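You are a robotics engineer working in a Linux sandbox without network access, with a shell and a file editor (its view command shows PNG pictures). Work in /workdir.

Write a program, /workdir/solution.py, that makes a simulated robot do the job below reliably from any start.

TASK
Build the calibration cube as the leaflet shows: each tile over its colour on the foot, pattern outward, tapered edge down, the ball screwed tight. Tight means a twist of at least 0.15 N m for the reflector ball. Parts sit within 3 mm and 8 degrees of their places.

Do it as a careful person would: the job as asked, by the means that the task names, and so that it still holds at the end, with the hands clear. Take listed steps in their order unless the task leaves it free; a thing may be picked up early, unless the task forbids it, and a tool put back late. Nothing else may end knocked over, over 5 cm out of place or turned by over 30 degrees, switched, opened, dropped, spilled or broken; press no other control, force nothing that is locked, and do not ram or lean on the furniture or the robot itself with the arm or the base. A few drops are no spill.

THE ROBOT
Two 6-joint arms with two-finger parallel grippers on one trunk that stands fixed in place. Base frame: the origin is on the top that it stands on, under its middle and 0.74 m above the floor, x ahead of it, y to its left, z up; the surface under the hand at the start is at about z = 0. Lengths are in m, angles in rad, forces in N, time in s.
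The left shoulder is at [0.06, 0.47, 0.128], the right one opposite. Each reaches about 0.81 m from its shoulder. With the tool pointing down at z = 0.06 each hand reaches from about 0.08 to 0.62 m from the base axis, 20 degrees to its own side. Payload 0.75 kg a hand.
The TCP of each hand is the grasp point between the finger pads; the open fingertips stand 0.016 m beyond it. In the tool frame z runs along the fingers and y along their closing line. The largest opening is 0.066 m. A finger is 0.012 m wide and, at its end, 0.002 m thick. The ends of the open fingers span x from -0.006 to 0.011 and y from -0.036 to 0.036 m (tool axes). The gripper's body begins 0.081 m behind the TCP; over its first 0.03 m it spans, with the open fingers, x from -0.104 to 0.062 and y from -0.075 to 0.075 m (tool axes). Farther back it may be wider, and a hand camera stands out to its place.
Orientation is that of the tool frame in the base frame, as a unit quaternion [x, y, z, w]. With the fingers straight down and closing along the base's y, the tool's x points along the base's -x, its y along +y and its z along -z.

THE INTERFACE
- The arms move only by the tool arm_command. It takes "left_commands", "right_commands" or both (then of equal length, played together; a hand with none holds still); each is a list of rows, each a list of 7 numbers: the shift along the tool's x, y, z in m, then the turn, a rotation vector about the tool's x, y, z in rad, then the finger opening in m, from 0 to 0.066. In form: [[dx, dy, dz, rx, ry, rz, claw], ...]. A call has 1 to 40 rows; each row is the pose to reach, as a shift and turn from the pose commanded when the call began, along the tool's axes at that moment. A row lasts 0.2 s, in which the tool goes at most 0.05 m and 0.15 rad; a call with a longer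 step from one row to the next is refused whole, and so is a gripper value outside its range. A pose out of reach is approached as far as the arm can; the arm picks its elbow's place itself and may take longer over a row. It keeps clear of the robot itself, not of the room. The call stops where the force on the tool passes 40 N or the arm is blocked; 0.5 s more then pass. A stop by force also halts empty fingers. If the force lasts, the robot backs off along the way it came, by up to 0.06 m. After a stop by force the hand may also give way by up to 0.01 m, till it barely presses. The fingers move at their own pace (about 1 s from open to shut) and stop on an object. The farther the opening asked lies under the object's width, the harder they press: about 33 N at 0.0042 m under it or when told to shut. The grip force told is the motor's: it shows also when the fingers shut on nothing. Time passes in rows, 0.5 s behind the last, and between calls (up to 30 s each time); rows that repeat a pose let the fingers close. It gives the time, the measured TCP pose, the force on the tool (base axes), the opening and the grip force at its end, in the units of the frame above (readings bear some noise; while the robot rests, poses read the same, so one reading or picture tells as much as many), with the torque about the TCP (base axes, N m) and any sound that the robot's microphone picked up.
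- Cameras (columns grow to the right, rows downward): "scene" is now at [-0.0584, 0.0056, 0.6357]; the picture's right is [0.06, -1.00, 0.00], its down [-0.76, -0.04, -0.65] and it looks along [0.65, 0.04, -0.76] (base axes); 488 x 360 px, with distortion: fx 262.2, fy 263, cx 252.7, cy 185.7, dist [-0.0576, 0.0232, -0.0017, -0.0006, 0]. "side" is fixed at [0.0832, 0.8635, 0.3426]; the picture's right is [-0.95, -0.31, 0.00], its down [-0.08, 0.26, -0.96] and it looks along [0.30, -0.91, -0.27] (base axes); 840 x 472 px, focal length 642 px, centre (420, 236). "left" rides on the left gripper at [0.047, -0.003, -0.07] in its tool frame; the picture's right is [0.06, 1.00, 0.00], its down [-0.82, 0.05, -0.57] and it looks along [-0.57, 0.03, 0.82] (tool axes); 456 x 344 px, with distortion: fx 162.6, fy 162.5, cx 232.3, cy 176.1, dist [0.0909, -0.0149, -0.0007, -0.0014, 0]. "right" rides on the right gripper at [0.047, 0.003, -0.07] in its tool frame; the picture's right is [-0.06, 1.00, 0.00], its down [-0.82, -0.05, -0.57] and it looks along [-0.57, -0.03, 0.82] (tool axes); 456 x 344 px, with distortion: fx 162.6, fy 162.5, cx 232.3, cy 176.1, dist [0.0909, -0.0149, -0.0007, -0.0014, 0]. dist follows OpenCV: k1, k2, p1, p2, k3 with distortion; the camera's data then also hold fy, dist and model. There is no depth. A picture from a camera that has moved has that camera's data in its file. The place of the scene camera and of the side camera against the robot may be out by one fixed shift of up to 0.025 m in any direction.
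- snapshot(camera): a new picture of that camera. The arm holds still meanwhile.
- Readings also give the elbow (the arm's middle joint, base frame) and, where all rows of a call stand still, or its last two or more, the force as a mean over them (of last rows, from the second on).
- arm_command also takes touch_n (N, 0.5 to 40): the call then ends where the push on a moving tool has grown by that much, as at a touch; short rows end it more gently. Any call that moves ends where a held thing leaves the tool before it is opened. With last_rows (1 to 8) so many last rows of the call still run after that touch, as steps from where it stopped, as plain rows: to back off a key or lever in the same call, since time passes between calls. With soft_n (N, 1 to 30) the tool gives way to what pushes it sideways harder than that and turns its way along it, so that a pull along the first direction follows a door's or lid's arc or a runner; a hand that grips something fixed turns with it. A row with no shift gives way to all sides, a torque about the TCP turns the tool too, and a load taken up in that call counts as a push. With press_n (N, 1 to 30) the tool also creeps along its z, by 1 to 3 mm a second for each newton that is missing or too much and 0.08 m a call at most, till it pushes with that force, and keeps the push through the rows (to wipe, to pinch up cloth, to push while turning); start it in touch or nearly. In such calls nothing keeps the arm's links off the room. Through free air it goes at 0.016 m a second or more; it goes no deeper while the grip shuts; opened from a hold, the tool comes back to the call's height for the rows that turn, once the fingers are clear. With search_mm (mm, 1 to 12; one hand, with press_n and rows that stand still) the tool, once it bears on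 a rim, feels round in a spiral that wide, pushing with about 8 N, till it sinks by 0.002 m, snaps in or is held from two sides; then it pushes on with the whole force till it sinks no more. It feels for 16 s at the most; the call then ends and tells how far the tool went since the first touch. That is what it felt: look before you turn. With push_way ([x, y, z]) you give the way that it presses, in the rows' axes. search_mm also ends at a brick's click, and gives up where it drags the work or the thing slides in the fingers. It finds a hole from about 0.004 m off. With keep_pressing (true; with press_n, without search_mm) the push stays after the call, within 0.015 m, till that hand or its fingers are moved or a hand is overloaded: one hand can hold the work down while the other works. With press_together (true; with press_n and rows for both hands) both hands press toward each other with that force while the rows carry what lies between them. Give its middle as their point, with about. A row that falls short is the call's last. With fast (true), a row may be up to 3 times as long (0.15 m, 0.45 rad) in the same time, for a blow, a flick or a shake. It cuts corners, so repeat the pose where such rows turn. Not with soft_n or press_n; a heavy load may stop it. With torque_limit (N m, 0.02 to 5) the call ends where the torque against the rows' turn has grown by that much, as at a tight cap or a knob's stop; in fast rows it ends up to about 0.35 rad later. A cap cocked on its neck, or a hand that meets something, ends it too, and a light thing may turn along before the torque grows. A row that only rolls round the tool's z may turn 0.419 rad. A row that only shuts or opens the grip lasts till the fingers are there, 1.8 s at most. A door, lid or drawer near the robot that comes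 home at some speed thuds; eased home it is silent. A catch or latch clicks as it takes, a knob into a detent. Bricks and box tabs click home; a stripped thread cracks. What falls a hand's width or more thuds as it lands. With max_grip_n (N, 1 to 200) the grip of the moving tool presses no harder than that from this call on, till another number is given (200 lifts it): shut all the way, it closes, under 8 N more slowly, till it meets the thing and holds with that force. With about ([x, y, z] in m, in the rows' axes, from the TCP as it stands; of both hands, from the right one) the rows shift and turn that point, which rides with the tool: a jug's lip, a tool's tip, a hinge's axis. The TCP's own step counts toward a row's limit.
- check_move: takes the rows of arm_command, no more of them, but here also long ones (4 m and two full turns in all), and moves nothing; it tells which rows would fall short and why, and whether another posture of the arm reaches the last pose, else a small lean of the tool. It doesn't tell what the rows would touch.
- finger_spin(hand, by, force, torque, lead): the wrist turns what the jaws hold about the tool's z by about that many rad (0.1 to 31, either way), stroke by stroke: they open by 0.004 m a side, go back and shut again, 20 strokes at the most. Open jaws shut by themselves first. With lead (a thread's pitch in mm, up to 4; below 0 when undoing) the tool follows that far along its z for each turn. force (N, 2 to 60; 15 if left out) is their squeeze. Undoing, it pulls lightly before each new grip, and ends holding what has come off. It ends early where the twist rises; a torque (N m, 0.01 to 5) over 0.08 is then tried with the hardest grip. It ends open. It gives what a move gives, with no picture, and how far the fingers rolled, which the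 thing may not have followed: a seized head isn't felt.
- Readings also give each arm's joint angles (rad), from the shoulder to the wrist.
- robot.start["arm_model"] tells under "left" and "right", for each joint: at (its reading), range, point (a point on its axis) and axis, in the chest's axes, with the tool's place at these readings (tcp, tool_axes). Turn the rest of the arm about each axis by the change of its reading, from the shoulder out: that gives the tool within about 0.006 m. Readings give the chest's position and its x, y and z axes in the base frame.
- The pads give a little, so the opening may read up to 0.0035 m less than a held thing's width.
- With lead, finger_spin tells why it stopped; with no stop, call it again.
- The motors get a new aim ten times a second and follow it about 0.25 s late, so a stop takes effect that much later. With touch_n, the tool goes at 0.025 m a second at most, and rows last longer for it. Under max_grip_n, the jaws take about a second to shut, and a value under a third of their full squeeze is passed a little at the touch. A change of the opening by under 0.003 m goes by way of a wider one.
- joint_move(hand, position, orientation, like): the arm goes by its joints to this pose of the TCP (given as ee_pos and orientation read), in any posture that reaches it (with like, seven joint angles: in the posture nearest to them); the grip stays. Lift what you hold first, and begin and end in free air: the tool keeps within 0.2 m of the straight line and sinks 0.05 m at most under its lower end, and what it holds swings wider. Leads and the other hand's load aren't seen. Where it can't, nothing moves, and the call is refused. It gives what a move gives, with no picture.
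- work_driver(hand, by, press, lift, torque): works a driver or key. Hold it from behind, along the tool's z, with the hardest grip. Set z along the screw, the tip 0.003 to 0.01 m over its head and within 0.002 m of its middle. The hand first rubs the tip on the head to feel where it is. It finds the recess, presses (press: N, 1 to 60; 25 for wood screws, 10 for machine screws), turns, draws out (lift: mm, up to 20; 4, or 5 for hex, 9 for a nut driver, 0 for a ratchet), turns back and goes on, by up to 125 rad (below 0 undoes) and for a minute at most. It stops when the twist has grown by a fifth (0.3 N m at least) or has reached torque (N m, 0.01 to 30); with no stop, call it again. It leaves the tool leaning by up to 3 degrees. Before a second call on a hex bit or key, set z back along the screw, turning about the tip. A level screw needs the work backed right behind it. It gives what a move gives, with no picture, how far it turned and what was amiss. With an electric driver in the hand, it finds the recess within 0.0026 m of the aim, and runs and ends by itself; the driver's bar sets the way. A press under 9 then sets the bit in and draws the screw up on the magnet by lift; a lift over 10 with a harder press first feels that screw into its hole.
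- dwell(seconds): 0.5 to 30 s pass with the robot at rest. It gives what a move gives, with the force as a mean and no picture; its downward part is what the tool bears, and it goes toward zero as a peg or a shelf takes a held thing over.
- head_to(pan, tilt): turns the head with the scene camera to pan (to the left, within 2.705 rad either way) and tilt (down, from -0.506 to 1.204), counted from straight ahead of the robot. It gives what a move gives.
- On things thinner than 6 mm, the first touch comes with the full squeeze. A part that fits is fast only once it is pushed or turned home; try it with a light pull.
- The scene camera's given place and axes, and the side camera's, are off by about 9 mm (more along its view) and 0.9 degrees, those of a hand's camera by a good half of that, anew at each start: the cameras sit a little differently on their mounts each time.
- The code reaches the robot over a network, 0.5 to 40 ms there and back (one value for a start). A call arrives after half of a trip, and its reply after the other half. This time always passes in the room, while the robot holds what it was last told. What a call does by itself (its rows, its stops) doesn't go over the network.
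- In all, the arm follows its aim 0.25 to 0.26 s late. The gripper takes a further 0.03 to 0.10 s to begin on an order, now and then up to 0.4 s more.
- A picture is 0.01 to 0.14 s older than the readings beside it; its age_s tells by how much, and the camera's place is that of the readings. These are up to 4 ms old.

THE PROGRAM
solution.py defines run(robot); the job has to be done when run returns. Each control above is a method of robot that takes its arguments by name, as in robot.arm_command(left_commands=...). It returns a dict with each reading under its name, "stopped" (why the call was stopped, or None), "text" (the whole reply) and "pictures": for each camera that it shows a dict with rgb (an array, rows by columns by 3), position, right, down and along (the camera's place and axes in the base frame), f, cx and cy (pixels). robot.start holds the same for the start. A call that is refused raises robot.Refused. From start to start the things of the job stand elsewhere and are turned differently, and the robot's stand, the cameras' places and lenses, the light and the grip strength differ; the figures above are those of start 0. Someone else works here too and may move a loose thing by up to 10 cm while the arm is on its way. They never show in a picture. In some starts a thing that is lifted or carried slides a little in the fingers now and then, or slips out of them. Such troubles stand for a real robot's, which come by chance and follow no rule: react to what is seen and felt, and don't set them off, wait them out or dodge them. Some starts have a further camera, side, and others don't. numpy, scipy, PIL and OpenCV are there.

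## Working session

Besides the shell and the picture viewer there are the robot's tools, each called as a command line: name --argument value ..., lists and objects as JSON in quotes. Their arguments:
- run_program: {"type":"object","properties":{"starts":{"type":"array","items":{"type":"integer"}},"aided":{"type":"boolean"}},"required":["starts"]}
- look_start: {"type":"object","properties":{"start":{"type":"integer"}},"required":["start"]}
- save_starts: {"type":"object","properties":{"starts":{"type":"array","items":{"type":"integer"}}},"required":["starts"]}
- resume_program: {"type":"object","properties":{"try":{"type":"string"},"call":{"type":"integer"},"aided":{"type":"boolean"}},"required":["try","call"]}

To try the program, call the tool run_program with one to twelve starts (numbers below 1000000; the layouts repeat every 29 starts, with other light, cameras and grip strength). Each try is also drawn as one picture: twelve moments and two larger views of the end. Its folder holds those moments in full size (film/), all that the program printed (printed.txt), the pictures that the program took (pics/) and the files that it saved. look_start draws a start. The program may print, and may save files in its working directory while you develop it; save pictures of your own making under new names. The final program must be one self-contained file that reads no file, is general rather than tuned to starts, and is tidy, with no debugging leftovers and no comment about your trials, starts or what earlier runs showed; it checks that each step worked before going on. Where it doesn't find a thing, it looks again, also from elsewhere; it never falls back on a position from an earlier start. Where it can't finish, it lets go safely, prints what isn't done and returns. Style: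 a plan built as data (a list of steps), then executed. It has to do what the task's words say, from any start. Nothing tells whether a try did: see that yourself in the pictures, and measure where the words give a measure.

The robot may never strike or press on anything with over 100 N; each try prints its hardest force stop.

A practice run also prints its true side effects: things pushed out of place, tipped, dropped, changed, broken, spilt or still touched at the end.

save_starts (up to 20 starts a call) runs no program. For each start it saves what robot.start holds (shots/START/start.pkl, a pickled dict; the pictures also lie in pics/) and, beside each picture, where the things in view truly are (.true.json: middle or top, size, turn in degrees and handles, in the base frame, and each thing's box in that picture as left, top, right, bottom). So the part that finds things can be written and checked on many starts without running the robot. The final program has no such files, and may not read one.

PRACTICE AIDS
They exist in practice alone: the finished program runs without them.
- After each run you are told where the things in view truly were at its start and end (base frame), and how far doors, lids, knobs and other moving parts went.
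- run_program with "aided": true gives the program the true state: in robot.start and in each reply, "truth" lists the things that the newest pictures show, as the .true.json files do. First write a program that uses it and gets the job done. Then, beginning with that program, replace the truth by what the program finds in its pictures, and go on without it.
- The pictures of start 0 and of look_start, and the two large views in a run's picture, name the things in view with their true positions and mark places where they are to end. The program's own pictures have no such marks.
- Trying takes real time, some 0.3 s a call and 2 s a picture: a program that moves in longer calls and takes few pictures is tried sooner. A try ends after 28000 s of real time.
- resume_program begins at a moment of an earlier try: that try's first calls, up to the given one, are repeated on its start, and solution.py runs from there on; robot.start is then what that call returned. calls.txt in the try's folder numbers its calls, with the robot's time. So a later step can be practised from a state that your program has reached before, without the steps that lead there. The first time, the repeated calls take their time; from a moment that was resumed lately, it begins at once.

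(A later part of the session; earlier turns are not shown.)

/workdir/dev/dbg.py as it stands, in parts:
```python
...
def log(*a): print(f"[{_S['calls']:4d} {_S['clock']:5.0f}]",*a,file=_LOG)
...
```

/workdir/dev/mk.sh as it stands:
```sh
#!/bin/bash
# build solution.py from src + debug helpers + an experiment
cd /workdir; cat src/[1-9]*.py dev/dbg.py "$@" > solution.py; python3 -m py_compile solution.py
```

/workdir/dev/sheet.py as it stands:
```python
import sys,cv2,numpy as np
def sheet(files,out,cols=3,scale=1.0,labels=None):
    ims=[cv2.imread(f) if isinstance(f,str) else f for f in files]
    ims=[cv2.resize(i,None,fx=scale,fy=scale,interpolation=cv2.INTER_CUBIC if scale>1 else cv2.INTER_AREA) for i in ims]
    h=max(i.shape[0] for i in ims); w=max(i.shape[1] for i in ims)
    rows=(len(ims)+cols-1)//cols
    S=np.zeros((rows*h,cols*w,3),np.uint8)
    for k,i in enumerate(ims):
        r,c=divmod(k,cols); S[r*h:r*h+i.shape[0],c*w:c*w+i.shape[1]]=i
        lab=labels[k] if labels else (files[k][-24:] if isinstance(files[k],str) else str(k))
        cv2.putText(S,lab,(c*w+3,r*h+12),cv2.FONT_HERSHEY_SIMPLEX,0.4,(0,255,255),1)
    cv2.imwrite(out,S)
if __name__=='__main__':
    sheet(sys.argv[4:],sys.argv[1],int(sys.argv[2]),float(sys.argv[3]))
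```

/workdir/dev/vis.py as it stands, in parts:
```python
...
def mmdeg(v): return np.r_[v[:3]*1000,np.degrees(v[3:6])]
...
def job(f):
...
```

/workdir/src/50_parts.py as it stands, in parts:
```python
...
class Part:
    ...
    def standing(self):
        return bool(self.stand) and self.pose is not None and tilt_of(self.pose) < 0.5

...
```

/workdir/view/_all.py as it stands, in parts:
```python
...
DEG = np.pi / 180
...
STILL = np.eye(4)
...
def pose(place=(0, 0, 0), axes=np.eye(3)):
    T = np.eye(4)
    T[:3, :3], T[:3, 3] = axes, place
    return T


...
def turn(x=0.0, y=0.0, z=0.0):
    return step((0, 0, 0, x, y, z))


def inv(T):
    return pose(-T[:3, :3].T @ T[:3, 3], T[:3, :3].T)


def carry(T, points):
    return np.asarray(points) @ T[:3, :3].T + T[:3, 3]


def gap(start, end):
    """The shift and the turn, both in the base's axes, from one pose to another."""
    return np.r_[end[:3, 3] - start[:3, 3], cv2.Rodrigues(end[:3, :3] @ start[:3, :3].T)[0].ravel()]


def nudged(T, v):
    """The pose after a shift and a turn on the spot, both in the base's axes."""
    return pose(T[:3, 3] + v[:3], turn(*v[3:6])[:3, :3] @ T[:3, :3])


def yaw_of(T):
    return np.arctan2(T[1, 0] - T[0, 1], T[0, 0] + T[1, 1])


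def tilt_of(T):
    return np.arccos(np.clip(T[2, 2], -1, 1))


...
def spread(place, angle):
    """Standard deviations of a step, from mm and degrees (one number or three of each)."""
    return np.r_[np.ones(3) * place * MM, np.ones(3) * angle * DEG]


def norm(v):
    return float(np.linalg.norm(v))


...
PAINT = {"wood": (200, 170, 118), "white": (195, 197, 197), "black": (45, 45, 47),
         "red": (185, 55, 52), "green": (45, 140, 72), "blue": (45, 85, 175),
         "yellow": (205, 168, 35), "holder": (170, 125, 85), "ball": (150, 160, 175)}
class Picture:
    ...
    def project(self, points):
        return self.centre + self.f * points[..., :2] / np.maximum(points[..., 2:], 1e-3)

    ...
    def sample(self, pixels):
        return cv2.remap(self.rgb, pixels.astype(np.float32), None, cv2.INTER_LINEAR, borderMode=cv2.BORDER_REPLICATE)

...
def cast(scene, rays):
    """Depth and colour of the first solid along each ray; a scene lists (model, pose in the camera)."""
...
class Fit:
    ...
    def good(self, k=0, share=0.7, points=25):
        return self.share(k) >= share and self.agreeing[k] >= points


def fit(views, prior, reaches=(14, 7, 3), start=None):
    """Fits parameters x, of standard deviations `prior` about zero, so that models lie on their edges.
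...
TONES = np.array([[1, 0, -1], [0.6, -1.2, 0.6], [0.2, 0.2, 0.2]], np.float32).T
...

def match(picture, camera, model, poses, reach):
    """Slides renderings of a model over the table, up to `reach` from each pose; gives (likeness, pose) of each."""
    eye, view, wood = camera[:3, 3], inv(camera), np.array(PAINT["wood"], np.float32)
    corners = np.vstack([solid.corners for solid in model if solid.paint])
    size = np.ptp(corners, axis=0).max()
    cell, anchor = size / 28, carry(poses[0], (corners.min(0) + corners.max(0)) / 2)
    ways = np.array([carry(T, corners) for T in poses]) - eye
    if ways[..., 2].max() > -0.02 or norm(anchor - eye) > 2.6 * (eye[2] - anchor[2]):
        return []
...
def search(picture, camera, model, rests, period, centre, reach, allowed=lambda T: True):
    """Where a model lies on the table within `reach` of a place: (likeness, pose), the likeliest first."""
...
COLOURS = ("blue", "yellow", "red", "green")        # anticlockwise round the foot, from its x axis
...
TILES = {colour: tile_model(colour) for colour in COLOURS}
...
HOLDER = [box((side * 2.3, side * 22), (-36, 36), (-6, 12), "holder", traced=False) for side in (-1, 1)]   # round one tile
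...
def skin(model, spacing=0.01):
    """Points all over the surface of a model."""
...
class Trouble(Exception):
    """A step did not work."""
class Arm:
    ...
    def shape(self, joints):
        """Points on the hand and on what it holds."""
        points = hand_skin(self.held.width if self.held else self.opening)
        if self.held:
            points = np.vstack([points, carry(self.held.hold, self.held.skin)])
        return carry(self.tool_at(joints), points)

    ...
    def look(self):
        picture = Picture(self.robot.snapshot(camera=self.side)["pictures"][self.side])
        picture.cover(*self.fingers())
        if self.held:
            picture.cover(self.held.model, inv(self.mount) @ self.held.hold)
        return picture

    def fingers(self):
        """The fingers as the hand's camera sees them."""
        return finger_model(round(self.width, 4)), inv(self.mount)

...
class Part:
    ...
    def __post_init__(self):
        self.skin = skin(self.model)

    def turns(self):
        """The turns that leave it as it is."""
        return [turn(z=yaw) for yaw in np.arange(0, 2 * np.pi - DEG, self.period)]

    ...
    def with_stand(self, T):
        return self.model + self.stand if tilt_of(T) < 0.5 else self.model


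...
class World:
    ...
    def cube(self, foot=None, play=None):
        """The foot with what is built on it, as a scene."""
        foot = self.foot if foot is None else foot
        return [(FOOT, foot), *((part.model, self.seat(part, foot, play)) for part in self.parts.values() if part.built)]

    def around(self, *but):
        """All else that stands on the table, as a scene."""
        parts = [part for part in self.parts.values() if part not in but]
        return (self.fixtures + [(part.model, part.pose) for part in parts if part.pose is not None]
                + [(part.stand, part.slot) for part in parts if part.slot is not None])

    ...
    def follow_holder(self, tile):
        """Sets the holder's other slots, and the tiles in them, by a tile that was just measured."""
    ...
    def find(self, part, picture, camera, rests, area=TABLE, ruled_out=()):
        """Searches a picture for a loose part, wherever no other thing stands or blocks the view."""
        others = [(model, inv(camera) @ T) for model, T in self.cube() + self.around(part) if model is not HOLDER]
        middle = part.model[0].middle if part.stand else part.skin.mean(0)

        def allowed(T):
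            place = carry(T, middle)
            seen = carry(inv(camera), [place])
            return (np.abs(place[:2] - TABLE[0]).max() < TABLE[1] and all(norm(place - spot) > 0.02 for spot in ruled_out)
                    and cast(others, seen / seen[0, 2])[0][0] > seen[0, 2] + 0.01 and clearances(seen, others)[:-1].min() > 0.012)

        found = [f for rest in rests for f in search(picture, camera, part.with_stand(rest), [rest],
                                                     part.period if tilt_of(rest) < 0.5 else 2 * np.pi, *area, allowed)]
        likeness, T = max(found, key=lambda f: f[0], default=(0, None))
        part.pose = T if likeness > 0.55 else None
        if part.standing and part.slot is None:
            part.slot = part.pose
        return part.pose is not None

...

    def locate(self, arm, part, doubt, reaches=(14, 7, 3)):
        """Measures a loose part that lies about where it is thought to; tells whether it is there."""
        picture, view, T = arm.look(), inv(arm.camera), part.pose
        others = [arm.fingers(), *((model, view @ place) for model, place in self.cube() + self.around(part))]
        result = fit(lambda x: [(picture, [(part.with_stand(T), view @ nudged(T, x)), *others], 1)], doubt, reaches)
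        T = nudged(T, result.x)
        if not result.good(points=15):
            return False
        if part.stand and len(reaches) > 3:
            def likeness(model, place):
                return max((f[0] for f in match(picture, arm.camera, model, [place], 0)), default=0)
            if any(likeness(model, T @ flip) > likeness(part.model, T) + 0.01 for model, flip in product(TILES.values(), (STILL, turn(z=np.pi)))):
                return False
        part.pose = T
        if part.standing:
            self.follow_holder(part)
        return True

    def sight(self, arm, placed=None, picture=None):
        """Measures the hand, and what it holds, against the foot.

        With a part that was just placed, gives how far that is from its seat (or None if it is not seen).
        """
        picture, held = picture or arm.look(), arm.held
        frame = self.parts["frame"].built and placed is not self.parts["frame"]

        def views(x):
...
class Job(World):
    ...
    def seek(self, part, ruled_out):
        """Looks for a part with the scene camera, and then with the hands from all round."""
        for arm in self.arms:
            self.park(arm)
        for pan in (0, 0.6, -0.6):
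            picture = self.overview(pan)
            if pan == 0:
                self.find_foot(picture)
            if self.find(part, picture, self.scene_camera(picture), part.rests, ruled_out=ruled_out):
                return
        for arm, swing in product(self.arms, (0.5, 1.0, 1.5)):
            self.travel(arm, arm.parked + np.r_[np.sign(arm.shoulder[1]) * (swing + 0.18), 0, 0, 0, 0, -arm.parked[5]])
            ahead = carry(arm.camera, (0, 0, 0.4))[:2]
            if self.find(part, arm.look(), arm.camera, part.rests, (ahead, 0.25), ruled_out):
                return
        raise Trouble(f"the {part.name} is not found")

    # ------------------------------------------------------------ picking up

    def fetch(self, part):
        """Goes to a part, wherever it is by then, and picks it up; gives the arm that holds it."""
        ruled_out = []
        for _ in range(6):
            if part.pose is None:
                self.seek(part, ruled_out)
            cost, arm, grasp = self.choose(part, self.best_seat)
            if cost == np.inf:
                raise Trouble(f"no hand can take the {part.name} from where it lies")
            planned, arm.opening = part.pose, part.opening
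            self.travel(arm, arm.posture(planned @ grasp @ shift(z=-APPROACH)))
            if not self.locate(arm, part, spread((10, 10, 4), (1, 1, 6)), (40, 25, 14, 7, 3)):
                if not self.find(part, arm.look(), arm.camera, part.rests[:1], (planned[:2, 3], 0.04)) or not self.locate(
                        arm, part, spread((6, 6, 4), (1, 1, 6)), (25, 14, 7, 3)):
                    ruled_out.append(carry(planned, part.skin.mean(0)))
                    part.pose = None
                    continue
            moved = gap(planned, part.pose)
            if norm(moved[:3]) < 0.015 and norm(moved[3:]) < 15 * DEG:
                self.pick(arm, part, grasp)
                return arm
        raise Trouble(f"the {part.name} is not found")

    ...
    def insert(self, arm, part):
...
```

View /workdir/view/a.png

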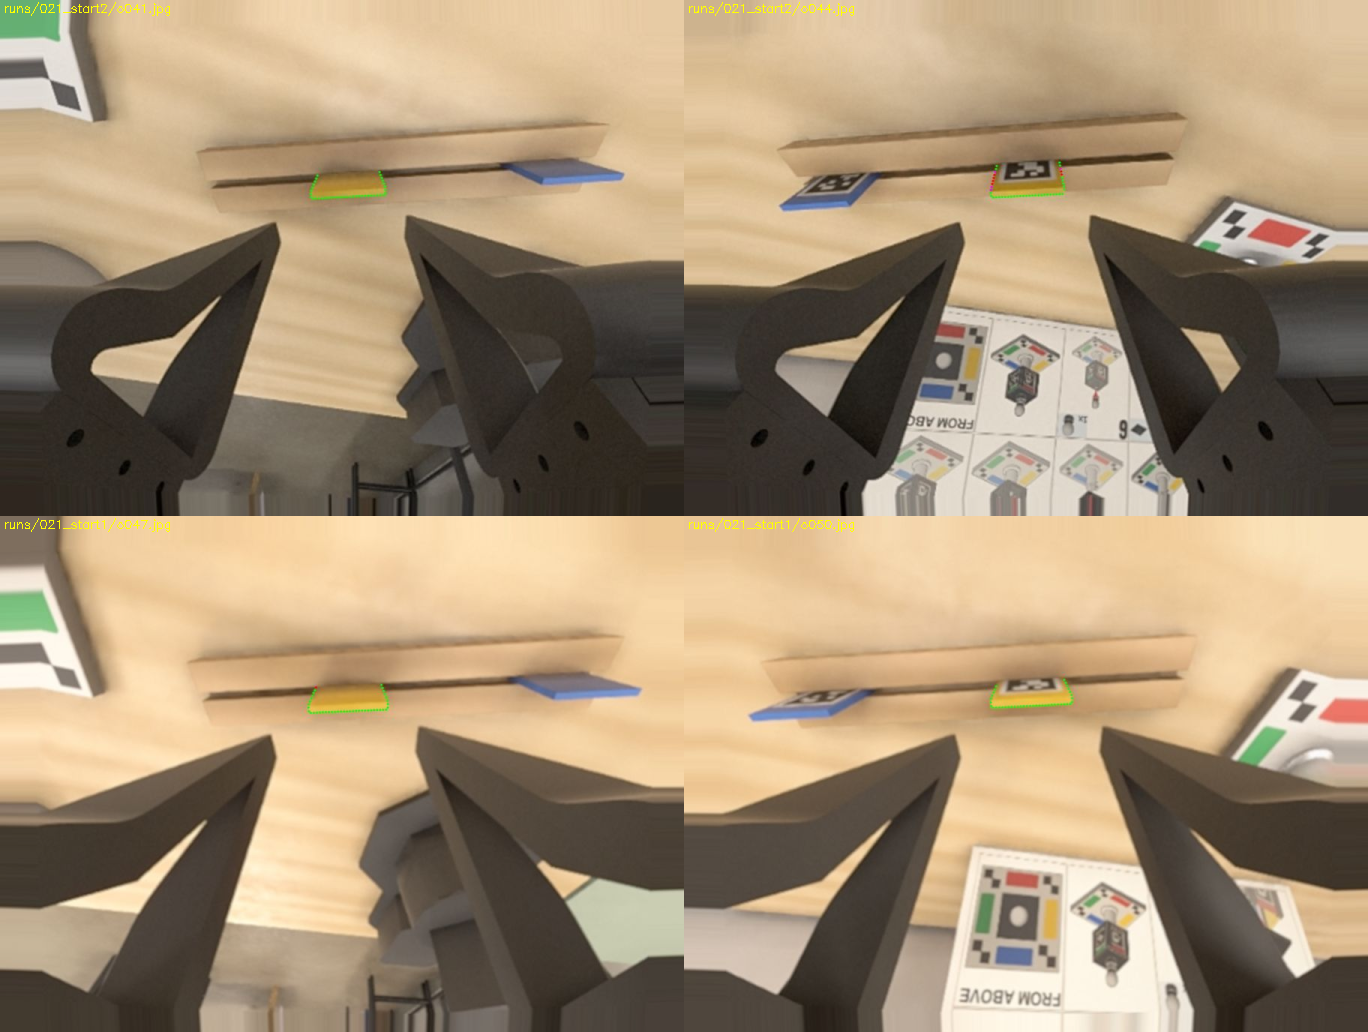

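```bash
cd /workdir; cat > dev/ed.py <<'E'
def sub(f,a,b,n=1):
    f=f if '/' in f else __import__('glob').glob(f'/workdir/src/{f}*')[0]
    s=open(f).read(); assert s.count(a)>=1,(f,a); open(f,'w').write(s.replace(a,b) if n==0 else s.replace(a,b,n))
def between(f,a,b,new):
    """replace from the start of a up to (not including) b"""
    f=f if '/' in f else __import__('glob').glob(f'/workdir/src/{f}*')[0]
    s=open(f).read(); i=s.index(a); j=s.index(b,i+1) if b else len(s); open(f,'w').write(s[:i]+new+s[j:])
E
python3 - <<'E'
import sys; sys.path.insert(0,'dev')
from ed import *
sub('25','''def match(picture''','''def unlikeness(picture, scene):
    """By how much the colours of a scene's first model differ from those that the picture has in its place."""
    model, T = scene[0]
    corners = picture.project(carry(T, model[0].corners))
    low, high = corners.min(0).clip(0, 1000) - 3, corners.max(0).clip(0, 1000) + 3
    pixels = np.stack(np.meshgrid(np.arange(low[0], high[0]), np.arange(low[1], high[1])), -1)
    rays = picture.rays(pixels).reshape(-1, 3)
    depth, colour = cast(scene, rays)
    own = (np.isfinite(depth) & (depth == cast(scene[:1], rays)[0])).reshape(pixels.shape[:2])
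    drawn = cv2.GaussianBlur(np.nan_to_num(colour, nan=100).reshape(*own.shape, 3), (0, 0), 1.5)
    seen = picture.sample(pixels) / picture.wood * PAINT["wood"]
    return norm((seen - drawn)[own]) / np.sqrt(own.sum() + 1)


def match(picture''')
between('60','''        if part.stand and len(reaches) > 3:''','''        part.pose = T
''','''        if part.stand and len(reaches) > 3:
            others += [(part.stand, view @ T)] * part.standing
            best, flip = min(product(TILES.values(), (STILL, turn(z=np.pi))), key=lambda guess: unlikeness(
                picture, [(guess[0], view @ T @ guess[1]), *others]) - 5 * (guess[1] is STILL))
            if best is not part.model:
                return False
            T = T @ flip
''')
E
cat > dev/t_like.py <<'E'
from vis import *
import re
for run in sorted(glob.glob('runs/019_*')+glob.glob('runs/021_*')):
    L=open(run+'/log.txt').read().split('\n'); name=None
    for i,l in enumerate(L):
        m=re.search(r'choose (\w+ tile)',l)
        if m: name=m.group(1); want=3
        m=re.search(r'fit (s\d+) (\d+)/(\d+) \[[^\]]*\]$',l)
        if m and name and want and any('travel right' in x for x in L[i-1:i]):
            want=0; J=job(f'{run}/{m.group(1)}.pkl'); p=J.parts[name]; arm=J.arm
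            if arm is None or p.pose is None: continue
            view=inv(arm.camera); T=p.pose
            r=fit(lambda x:[(J.pic,[(p.with_stand(T),view@nudged(T,x)),arm.fingers()],1)],spread((10,10,4),(1,1,6)),(40,25,14,7,3)); T=nudged(T,r.x)
            print(run[5:],m.group(1),f'{name:12s}',round(yaw_of(T)/DEG),r.agreeing,r.expected,*[c[0]+':'+'/'.join(f'{unlikeness(J.pic,[(TILES[c],view@T@F),arm.fingers(),(HOLDER,view@T)]):.0f}' for F in (STILL,turn(z=np.pi))) for c in COLOURS])
E
python3 dev/t_like.py
```

```text
019_start2 s021 green tile   -161 [49] [52] b:111/127 y:138/166 r:116/129 g:71/74
019_start2 s031 red tile     -158 [48] [59] b:172/158 y:172/155 r:97/126 g:132/141
019_start4 s040 green tile   175 [23] [54] b:123/138 y:134/140 r:108/106 g:97/100
019_start4 s056 red tile     176 [23] [53] b:126/140 y:132/140 r:104/102 g:102/103
019_start4 s072 yellow tile  172 [16] [21] b:193/171 y:77/91 r:92/109 g:136/136
019_start6 s020 green tile   -152 [122] [125] b:121/141 y:140/177 r:120/133 g:92/92
021_start1 s027 green tile   -164 [50] [53] b:97/119 y:117/143 r:104/121 g:44/63
021_start1 s037 red tile     -164 [52] [57] b:134/152 y:101/125 r:47/72 g:110/121
021_start1 s047 yellow tile  -164 [42] [43] b:181/162 y:80/82 r:81/94 g:123/123
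021_start1 s050 yellow tile  15 [39] [40] b:175/157 y:91/49 r:100/81 g:127/115
021_start1 s053 yellow tile  -164 [42] [43] b:183/164 y:78/78 r:83/94 g:125/124
021_start1 s056 yellow tile  15 [40] [40] b:175/157 y:92/49 r:100/80 g:126/114
021_start1 s059 yellow tile  -164 [42] [43] b:182/164 y:78/78 r:83/94 g:126/124
021_start1 s062 yellow tile  16 [40] [41] b:174/156 y:92/50 r:99/79 g:125/113
021_start1 s065 yellow tile  -164 [41] [41] b:182/163 y:79/78 r:82/93 g:124/123
021_start1 s068 yellow tile  16 [43] [43] b:172/153 y:93/50 r:98/77 g:123/111
021_start1 s071 yellow tile  -165 [42] [43] b:182/164 y:78/79 r:83/94 g:125/124
021_start1 s074 yellow tile  15 [40] [40] b:175/157 y:91/48 r:100/81 g:127/115
021_start1 s077 yellow tile  -164 [42] [43] b:183/165 y:78/78 r:83/94 g:126/124
021_start1 s080 yellow tile  16 [40] [40] b:175/157 y:91/49 r:100/80 g:127/115
021_start1 s083 yellow tile  -164 [40] [40] b:181/162 y:79/78 r:82/92 g:124/122
021_start1 s086 yellow tile  16 [43] [43] b:172/154 y:92/49 r:98/77 g:124/111
021_start1 s089 yellow tile  -164 [42] [43] b:183/164 y:80/80 r:83/94 g:125/124
021_start1 s092 yellow tile  16 [39] [40] b:174/157 y:93/51 r:100/81 g:125/114
021_start1 s095 yellow tile  -164 [42] [43] b:183/164 y:78/78 r:84/94 g:126/124
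021_start1 s098 yellow tile  15 [40] [40] b:175/157 y:91/49 r:100/80 g:126/114
021_start2 s019 green tile   -161 [51] [56] b:111/126 y:138/165 r:116/128 g:71/73
021_start2 s030 red tile     -161 [55] [57] b:137/150 y:129/158 r:82/96 g:111/114
021_start2 s041 yellow tile  -161 [39] [40] b:174/155 y:91/87 r:78/89 g:115/115
021_start2 s044 yellow tile  18 [33] [43] b:164/146 y:133/89 r:105/87 g:114/108
021_start2 s047 yellow tile  -161 [38] [39] b:174/156 y:87/81 r:79/88 g:117/116
021_start2 s050 yellow tile  18 [30] [42] b:165/147 y:133/89 r:106/87 g:115/109
021_start2 s053 yellow tile  -161 [38] [40] b:174/156 y:87/82 r:79/88 g:117/115
021_start2 s056 yellow tile  19 [34] [44] b:165/147 y:133/89 r:106/88 g:115/109
021_start2 s059 yellow tile  -161 [38] [38] b:173/154 y:87/82 r:78/87 g:116/114
021_start2 s062 yellow tile  19 [33] [42] b:165/148 y:133/90 r:106/88 g:115/109
021_start2 s065 yellow tile  -161 [38] [40] b:173/155 y:86/81 r:78/87 g:116/115
021_start2 s068 yellow tile  18 [32] [44] b:165/147 y:133/89 r:106/87 g:115/108
021_start2 s071 yellow tile  -161 [39] [40] b:173/155 y:86/80 r:78/87 g:116/115
021_start2 s074 yellow tile  19 [32] [44] b:166/148 y:133/89 r:106/88 g:116/110
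021_start2 s077 yellow tile  -161 [38] [38] b:173/154 y:86/81 r:78/87 g:116/114
021_start2 s080 yellow tile  19 [33] [44] b:165/147 y:132/89 r:106/87 g:115/109
021_start2 s083 yellow tile  -161 [39] [40] b:173/155 y:87/81 r:79/88 g:117/115
021_start2 s086 yellow tile  19 [34] [44] b:164/147 y:133/89 r:105/87 g:114/108
021_start2 s089 yellow tile  -161 [39] [39] b:174/156 y:87/82 r:80/89 g:117/116
021_start2 s092 yellow tile  19 [30] [44] b:165/148 y:132/89 r:106/88 g:116/109
021_start4 s030 green tile   174 [24] [53] b:121/136 y:131/138 r:105/104 g:94/98
021_start4 s043 red tile     176 [26] [53] b:127/141 y:136/143 r:108/106 g:104/104
021_start4 s057 yellow tile  174 [42] [42] b:187/169 y:70/73 r:91/99 g:132/129
021_start6 s021 green tile   -152 [107] [109] b:120/139 y:140/175 r:120/132 g:89/89
021_start6 s030 red tile     -152 [133] [135] b:129/152 y:121/161 r:85/105 g:108/115
021_start6 s046 yellow tile  -152 [41] [51] b:181/157 y:112/114 r:81/106 g:116/124
021_start6 s058 blue tile    -147 [50] [60] b:112/123 y:207/166 r:148/139 g:95/119
```

```bash
cd /workdir; python3 - <<'E'
import sys; sys.path.insert(0,'dev')
from ed import *
sub('25','''    return norm((seen - drawn)[own]) / np.sqrt(own.sum() + 1)
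''','''    seen, drawn = (rgb[own] / (rgb[own].sum(1, keepdims=True) + 30) for rgb in (seen, drawn))
    return norm((seen - drawn) @ TONES[:, :2]) / np.sqrt(own.sum() + 1)
''')
sub('25',"By how much the colours of a scene's first model differ","By how much the hues of a scene's first model differ")
E
sed -i 's/:.0f}. for F/:.2f}'"'"' for F/' dev/t_like.py; python3 dev/t_like.py | awk '!s[$1 $3 $5]++' | head -40
```

```text
019_start2 s021 green tile   -161 [49] [52] b:0.38/0.49 y:0.27/0.33 r:0.43/0.50 g:0.14/0.27
019_start2 s031 red tile     -158 [48] [59] b:0.82/0.63 y:0.32/0.42 r:0.08/0.37 g:0.74/0.59
019_start4 s040 green tile   175 [23] [54] b:0.42/0.54 y:0.23/0.25 r:0.31/0.36 g:0.31/0.39
019_start4 s056 red tile     176 [23] [53] b:0.44/0.55 y:0.23/0.25 r:0.28/0.33 g:0.34/0.42
019_start4 s072 yellow tile  172 [16] [21] b:0.76/0.61 y:0.06/0.26 r:0.32/0.35 g:0.52/0.45
019_start6 s020 green tile   -152 [122] [125] b:0.37/0.54 y:0.24/0.30 r:0.38/0.46 g:0.17/0.33
021_start1 s027 green tile   -164 [50] [53] b:0.39/0.49 y:0.28/0.34 r:0.44/0.51 g:0.14/0.26
021_start1 s037 red tile     -164 [52] [57] b:0.57/0.65 y:0.23/0.29 r:0.08/0.25 g:0.51/0.57
021_start1 s047 yellow tile  -164 [42] [43] b:0.74/0.61 y:0.07/0.21 r:0.30/0.32 g:0.50/0.44
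021_start1 s050 yellow tile  15 [39] [40] b:0.65/0.56 y:0.19/0.08 r:0.35/0.26 g:0.44/0.38
021_start1 s062 yellow tile  16 [40] [41] b:0.65/0.56 y:0.19/0.08 r:0.35/0.25 g:0.44/0.38
021_start1 s071 yellow tile  -165 [42] [43] b:0.73/0.61 y:0.07/0.20 r:0.30/0.32 g:0.50/0.43
021_start2 s019 green tile   -161 [51] [56] b:0.38/0.49 y:0.28/0.34 r:0.43/0.50 g:0.14/0.27
021_start2 s030 red tile     -161 [55] [57] b:0.56/0.65 y:0.22/0.29 r:0.09/0.25 g:0.50/0.56
021_start2 s041 yellow tile  -161 [39] [40] b:0.73/0.60 y:0.08/0.21 r:0.30/0.31 g:0.50/0.43
021_start2 s044 yellow tile  18 [33] [43] b:0.65/0.54 y:0.20/0.09 r:0.34/0.24 g:0.45/0.37
021_start2 s056 yellow tile  19 [34] [44] b:0.65/0.55 y:0.21/0.09 r:0.35/0.24 g:0.46/0.38
021_start4 s030 green tile   174 [24] [53] b:0.42/0.53 y:0.23/0.26 r:0.31/0.36 g:0.31/0.39
021_start4 s043 red tile     176 [26] [53] b:0.44/0.55 y:0.23/0.25 r:0.28/0.33 g:0.34/0.42
021_start4 s057 yellow tile  174 [42] [42] b:0.72/0.60 y:0.08/0.19 r:0.31/0.32 g:0.48/0.42
021_start6 s021 green tile   -152 [107] [109] b:0.38/0.53 y:0.24/0.31 r:0.39/0.47 g:0.17/0.31
021_start6 s030 red tile     -152 [133] [135] b:0.51/0.64 y:0.21/0.29 r:0.12/0.29 g:0.45/0.54
021_start6 s046 yellow tile  -152 [41] [51] b:0.82/0.64 y:0.09/0.32 r:0.32/0.38 g:0.58/0.50
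021_start6 s058 blue tile    -147 [50] [60] b:0.23/0.18 y:0.57/0.38 r:0.60/0.39 g:0.39/0.27
```

```bash
cd /workdir; python3 dev/sheet.py view/a.png 2 0.75 runs/021_start4/o030.jpg runs/021_start4/o043.jpg runs/021_start6/o058.jpg runs/021_start6/o046.jpg
```

```text
(no output)
```

View /workdir/view/a.png

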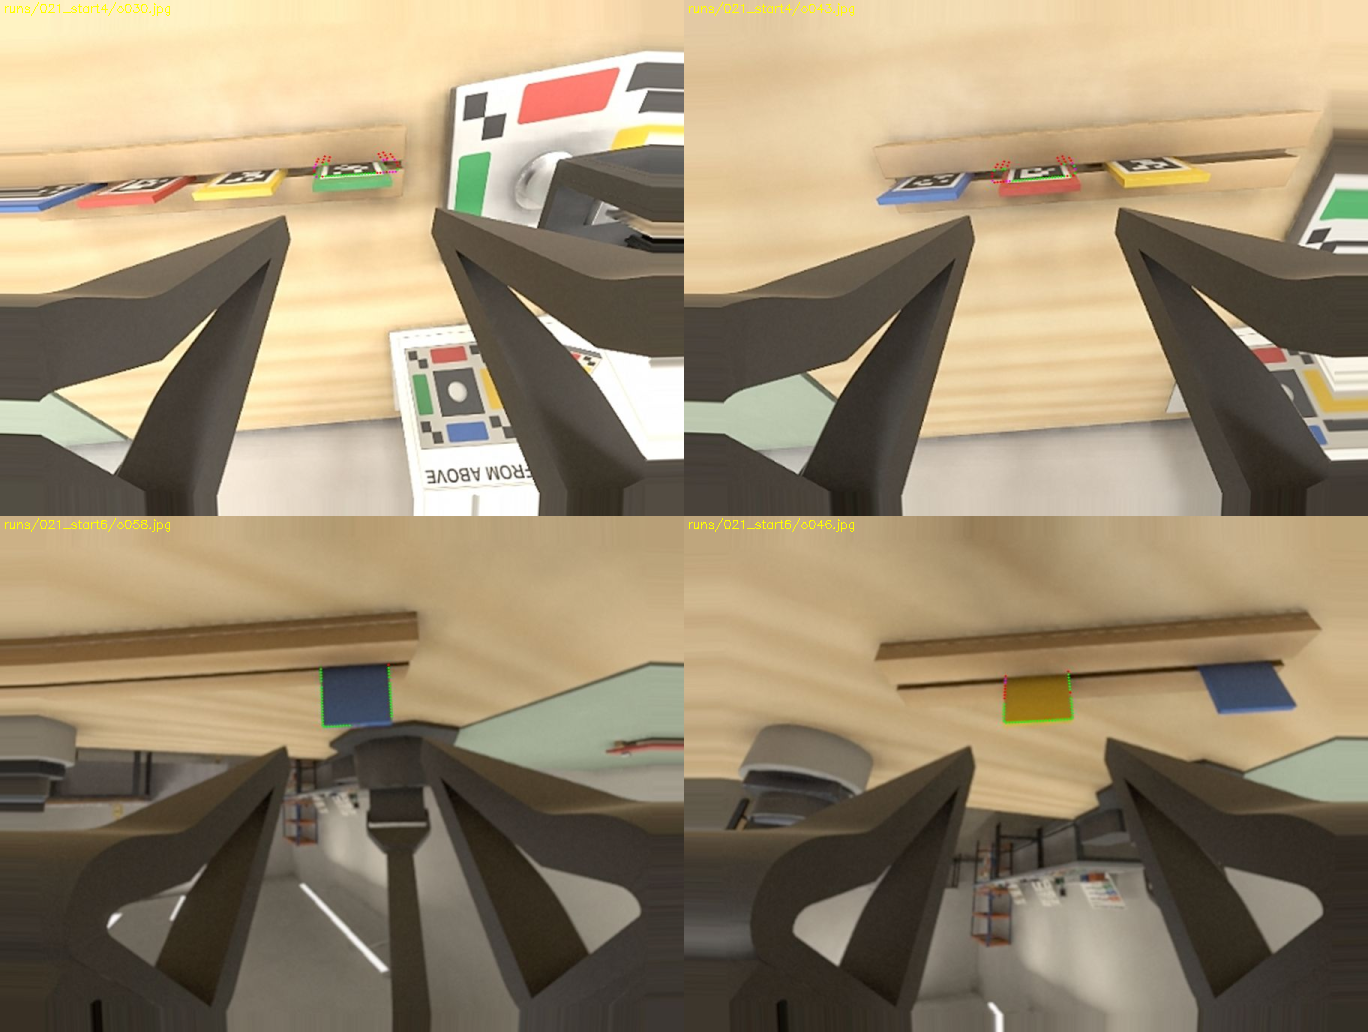

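```bash
cd /workdir; python3 - <<'E'
import sys; sys.path.insert(0,'dev')
from ed import *
between('25','''    seen, drawn = (rgb[own] /''','''

def match''','''    light = [rgb[own].sum(1, keepdims=True) + 30 for rgb in (seen, drawn)]
    hues = (seen[own] / light[0] - drawn[own] / light[1]) @ TONES[:, :2]
    shades = light[0] / light[0].mean() - light[1] / light[1].mean()
    return (norm(hues) + 0.3 * norm(shades)) / np.sqrt(own.sum() + 1)
''')
sub('25',"By how much the hues of a scene's first model differ","By how much the hues and shades of a scene's first model differ")
between('60','''    def locate(self''','''    def sight(self''','''    def locate(self, arm, part, doubt, picture=None):
        """Measures a loose part that lies about where it is thought to; tells whether it is there."""
        picture, view, T = picture or arm.look(), inv(arm.camera), part.pose
        others = [arm.fingers(), *((model, view @ place) for model, place in self.cube() + self.around(part))]
        result = fit(lambda x: [(picture, [(part.with_stand(T), view @ nudged(T, x)), *others], 1)], doubt)
        if result.good(points=15):
            part.pose = nudged(T, result.x)
            if part.standing:
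                self.follow_holder(part)
        return result.good(points=15)

    def spot(self, arm, part):
        """Finds a loose part near the place where it is thought to be, and measures it."""
        picture, view = arm.look(), inv(arm.camera)
        rest = min(part.rests, key=lambda rest: norm(rest[2, :3] - part.pose[2, :3]))
        if not self.find(part, picture, arm.camera, [rest], (carry(part.pose, part.middle)[:2], 0.03)):
            return False
        if part.stand:
            others = [arm.fingers(), *[(part.stand, view @ part.pose)] * part.standing]
            self.locate(arm, part, spread((4, 4, 4), (1, 1, 6)), picture)
            colour, flip = min(product(TILES.values(), (STILL, turn(z=np.pi))), key=lambda guess: unlikeness(
                picture, [(guess[0], view @ part.pose @ guess[1]), *others]))
            part.pose = part.pose @ flip
            if colour is not part.model:
                return False
        return self.locate(arm, part, spread((4, 4, 4), (1, 1, 6)), picture)

''')
sub('60',"        middle = part.model[0].middle if part.stand else part.skin.mean(0)\n","")
sub('60',"place = carry(T, middle)","place = carry(T, part.middle)")
sub('50',"        self.skin = skin(self.model)\n","        self.skin = skin(self.model)\n        self.middle = (self.skin.min(0) + self.skin.max(0)) / 2\n")
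between('70','''            if not self.locate(arm, part, spread((10, 10, 4)''','''        raise Trouble(f"the {part.name} is not found")

    def pick''','''            if not self.spot(arm, part):
                ruled_out.append(carry(planned, part.middle))
                part.pose = None
                continue
            part.pose = min((part.pose @ spin for spin in part.turns()), key=lambda T: norm(gap(planned, T)[3:]))
            moved = gap(planned, part.pose)
            if norm(moved[:3]) < 0.015 and norm(moved[3:]) < 15 * DEG:
                self.pick(arm, part, grasp)
                return arm
''')
E
cat > dev/t_like.py <<'E'
from vis import *
import re
for run in sorted(glob.glob('runs/021_*')):
    L=open(run+'/log.txt').read().split('\n'); name=None; seen=set()
    for i,l in enumerate(L):
        m=re.search(r'choose (frame|lid|ball|\w+ tile)',l)
        if m: name=m.group(1); want=3
        m=re.search(r'fit (s\d+) (\d+)/(\d+) \[[^\]]*\]$',l)
        if m and name and want and any('travel ' in x for x in L[i-1:i]):
            want=0; J=job(f'{run}/{m.group(1)}.pkl'); p=J.parts[name]; arm=J.arm
            if arm is None or p.pose is None: continue
            key=(name,round(yaw_of(p.pose)/.5),round(tilt_of(p.pose)))
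            if key in seen: continue
            seen.add(key)
            view=inv(arm.camera); T0=p.pose; t=time.time(); ok=J.spot(arm,p); T=p.pose; t=time.time()-t
            print(run[5:],m.group(1),f'{name:12s}',ok,T is not None and mmdeg(gap(T0,T)).round(1),f'{t:.1f}s',*[c[0]+':'+'/'.join(f'{unlikeness(J.pic,[(TILES[c],view@T@F),arm.fingers(),(HOLDER,view@T)]):.2f}' for F in (STILL,turn(z=np.pi))) for c in COLOURS if p.stand and T is not None])
E
python3 dev/t_like.py
```

```text
021_start1 s009 frame        True [-2.6 -0.4  0.7  0.4  0.2 -1. ] 0.6s
021_start1 s013 frame        True [-2.9  1.1 -0.4  0.1 -0.   0.8] 0.5sTraceback (most recent call last):
  File "/workdir/dev/t_like.py", line 15, in <module>
    view=inv(arm.camera); T0=p.pose; t=time.time(); ok=J.spot(arm,p); T=p.pose; t=time.time()-t
                                                       ~~~~~~^^^^^^^
  File "/workdir/view/_all.py", line 889, in spot
    others = [arm.fingers(), *[(part.stand, view @ part.pose)] * part.standing]
                              ~~~~~~~~~~~~~~~~~~~~~~~~~~~~~~~~~^~~~~~~~~~~~~~~
TypeError: can't multiply sequence by non-int of type 'numpy.bool'
```

```bash
cd /workdir; sed -i 's/return bool(self.stand) and self.pose is not None and tilt_of(self.pose) < 0.5/return bool(self.stand and self.pose is not None and tilt_of(self.pose) < 0.5)/' src/50_parts.py; python3 dev/t_like.py
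```

```text
021_start1 s009 frame        True [-2.6 -0.4  0.7  0.4  0.2 -1. ] 0.6s
021_start1 s013 frame        True [-2.9  1.1 -0.4  0.1 -0.   0.8] 0.6s
021_start1 s027 green tile   True [-0.4  1.2 -2.2 -0.2 -0.6  1.5] 0.5s b:0.42/0.55 y:0.33/0.40 r:0.48/0.58 g:0.18/0.32
021_start1 s037 red tile     True [-0.7 -2.1  0.8 -0.7 -0.4  0.3] 0.5s b:0.63/0.72 y:0.29/0.36 r:0.14/0.31 g:0.57/0.64
021_start1 s047 yellow tile  True [-2.2 -1.4 -1.2  0.1  0.  -0.6] 0.4s b:0.79/0.70 y:0.13/0.29 r:0.36/0.41 g:0.57/0.54
021_start1 s050 yellow tile  True [  -0.6   -0.2    0.2    0.8   -0.3 -180. ] 0.4s b:0.63/0.72 y:0.12/0.25 r:0.33/0.42 g:0.46/0.51
021_start2 s009 frame        True [-0.4  0.6  0.9 -0.2 -0.  -0.2] 0.5s
021_start2 s019 green tile   True [-0.3 -0.5 -0.7 -0.2 -0.1 -3.2] 0.5s b:0.43/0.57 y:0.34/0.42 r:0.49/0.58 g:0.21/0.35
021_start2 s030 red tile     True [ 2.2 -0.6  0.1 -0.5 -0.1  0.4] 0.5s b:0.63/0.73 y:0.29/0.37 r:0.15/0.34 g:0.57/0.64
021_start2 s041 yellow tile  True [ 0.3 -2.3  0.7  0.2  0.1 -0.8] 0.5s b:0.79/0.69 y:0.13/0.28 r:0.36/0.40 g:0.56/0.53
021_start2 s044 yellow tile  True [ -0.3  -0.9  -1.3  -0.8  -0.4 179.8] 0.5s b:0.65/0.76 y:0.17/0.31 r:0.34/0.46 g:0.49/0.57
021_start4 s009 frame        True [ 2.2 -0.2  0.1 -0.1 -0.2 -1.6] 0.6s
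021_start4 s013 frame        True [ 0.9 -0.8 -0.1 -0.3  0.2  1.3] 1.7s
021_start4 s030 green tile   True [ 0.9  0.1  1.6 -0.1  0.2 -1. ] 0.5s b:0.46/0.58 y:0.38/0.45 r:0.52/0.63 g:0.20/0.34
021_start4 s043 red tile     True [ 1.   0.4  2.4 -0.3  0.6  2.4] 0.4s b:0.65/0.76 y:0.33/0.39 r:0.19/0.34 g:0.60/0.68
021_start4 s057 yellow tile  True [ 4.6 -1.2  3.2  0.5  0.1 -1.4] 0.4s b:0.78/0.69 y:0.14/0.26 r:0.38/0.41 g:0.55/0.53
021_start6 s009 frame        True [-0.7  1.   1.2 -0.  -0.2 -0.6] 0.5s
021_start6 s021 green tile   True [ 2.4  0.4 -1.1 -0.   0.1  2.2] 0.6s b:0.47/0.65 y:0.34/0.43 r:0.49/0.59 g:0.27/0.43
021_start6 s030 red tile     True [ 2.6  0.7 -0.6 -0.   0.2 -0. ] 0.7s b:0.60/0.76 y:0.31/0.41 r:0.21/0.41 g:0.54/0.66
021_start6 s046 yellow tile  False [ -9.7  -5.4   0.    0.    0.  -16. ] 0.6s b:0.88/0.71 y:0.21/0.46 r:0.42/0.54 g:0.64/0.62
021_start6 s058 blue tile    True [-0.1 -1.8 -0.6  0.1  0.1 -9.1] 1.5s b:0.29/0.29 y:0.65/0.49 r:0.67/0.51 g:0.45/0.39
```

```bash
cd /workdir; python3 - <<'E'
import sys; sys.path.insert(0,'dev')
from ed import *
sub('25','0.3 * norm(shades)','0.8 * norm(shades)')
between('60','''    def spot(self''','''    def sight(self''','''    def confirm(self, arm, part, picture):
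        """Measures a part from a rough guess; a tile must also be of its colour, and may face the other way."""
        found = self.locate(arm, part, spread((5, 5, 4), (1, 1, 6)), picture)
        if not part.stand:
            return found
        at = inv(arm.camera) @ part.pose
        others = [arm.fingers(), *[(part.stand, at)] * part.standing]
        colour, flip = min(product(TILES.values(), (STILL, turn(z=np.pi))),
                           key=lambda guess: unlikeness(picture, [(guess[0], at @ guess[1]), *others]) - 0.02 * (guess[1] is STILL))
        part.pose = part.pose @ flip
        return colour is part.model and self.locate(arm, part, spread((3, 3, 3), (1, 1, 3)), picture)

    def spot(self, arm, part):
        """Finds a loose part at or near the place where it is thought to be, and measures it."""
        picture, area = arm.look(), (carry(part.pose, part.middle)[:2], 0.03)
        rest = min(part.rests, key=lambda rest: norm(rest[2, :3] - part.pose[2, :3]))
        return self.confirm(arm, part, picture) or (self.find(part, picture, arm.camera, [rest], area)
                                                    and self.confirm(arm, part, picture))

''')
E
python3 dev/t_like.py; dev/mk.sh
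```

```text
021_start1 s009 frame        True [-2.6 -0.4  0.7  0.4  0.1 -1. ] 0.1s
021_start1 s013 frame        True [-2.9  1.  -0.4  0.1 -0.   0.8] 0.1s
021_start1 s027 green tile   True [-0.4  1.2 -2.1 -0.2 -0.6  1.5] 0.1s b:0.49/0.66 y:0.41/0.51 r:0.54/0.69 g:0.26/0.43
021_start1 s037 red tile     True [-0.7 -2.1  0.8 -0.7 -0.4  0.3] 0.1s b:0.72/0.83 y:0.40/0.47 r:0.23/0.43 g:0.66/0.75
021_start1 s047 yellow tile  True [-2.2 -1.4 -1.2  0.1  0.  -0.6] 0.1s b:0.89/0.85 y:0.23/0.41 r:0.46/0.57 g:0.67/0.72
021_start1 s050 yellow tile  True [  -0.9   -0.4    0.1    0.3   -0.6 -180. ] 0.1s b:0.74/0.84 y:0.20/0.37 r:0.44/0.54 g:0.59/0.64
021_start2 s009 frame        True [-0.4  0.6  0.9 -0.2 -0.  -0.2] 0.1s
021_start2 s019 green tile   True [-0.3 -0.5 -0.6 -0.1 -0.1 -3.2] 0.1s b:0.53/0.70 y:0.43/0.55 r:0.59/0.71 g:0.32/0.48
021_start2 s030 red tile     True [ 2.2 -0.6  0.2 -0.5 -0.1  0.4] 0.1s b:0.73/0.87 y:0.41/0.51 r:0.26/0.48 g:0.69/0.79
021_start2 s041 yellow tile  True [ 0.2 -2.3  0.7  0.2  0.3 -0.8] 0.1s b:0.88/0.83 y:0.23/0.39 r:0.45/0.55 g:0.66/0.70
021_start2 s044 yellow tile  True [ -0.5  -0.9  -1.3  -0.2  -0.3 179.9] 0.2s b:0.81/0.94 y:0.31/0.50 r:0.51/0.64 g:0.67/0.75
021_start4 s009 frame        True [ 2.2 -0.2  0.1 -0.1 -0.2 -1.6] 0.1s
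021_start4 s013 frame        True [ 0.9 -0.8 -0.1 -0.3  0.2  1.3] 0.1s
021_start4 s030 green tile   True [ 0.9  0.1  1.6 -0.   0.2 -1.1] 0.1s b:0.58/0.75 y:0.52/0.61 r:0.65/0.79 g:0.32/0.51
021_start4 s043 red tile     True [ 0.9  0.4  2.4 -0.3  0.6  2.4] 0.1s b:0.80/0.93 y:0.49/0.56 r:0.33/0.52 g:0.73/0.85
021_start4 s057 yellow tile  True [ 4.6 -1.2  3.2  0.5  0.1 -1.4] 0.1s b:0.88/0.83 y:0.24/0.38 r:0.48/0.56 g:0.65/0.70
021_start6 s009 frame        True [-0.7  1.   1.2 -0.  -0.2 -0.6] 0.1s
021_start6 s021 green tile   True [ 2.4  0.4 -1.1 -0.   0.1  2.2] 0.2s b:0.63/0.84 y:0.50/0.63 r:0.64/0.78 g:0.43/0.63
021_start6 s030 red tile     True [ 2.5  0.7 -0.6 -0.1  0.3 -0. ] 0.2s b:0.75/0.96 y:0.48/0.61 r:0.36/0.61 g:0.70/0.86
021_start6 s046 yellow tile  True [-2.5 -1.  -3.5 -0.5 -0.6  0.4] 0.1s b:0.96/0.90 y:0.24/0.55 r:0.45/0.65 g:0.71/0.79
021_start6 s058 blue tile    True [-1.5 -2.3 -1.7  0.1  0.  -1.2] 0.2s b:0.40/0.47 y:0.75/0.65 r:0.77/0.70 g:0.55/0.59
```

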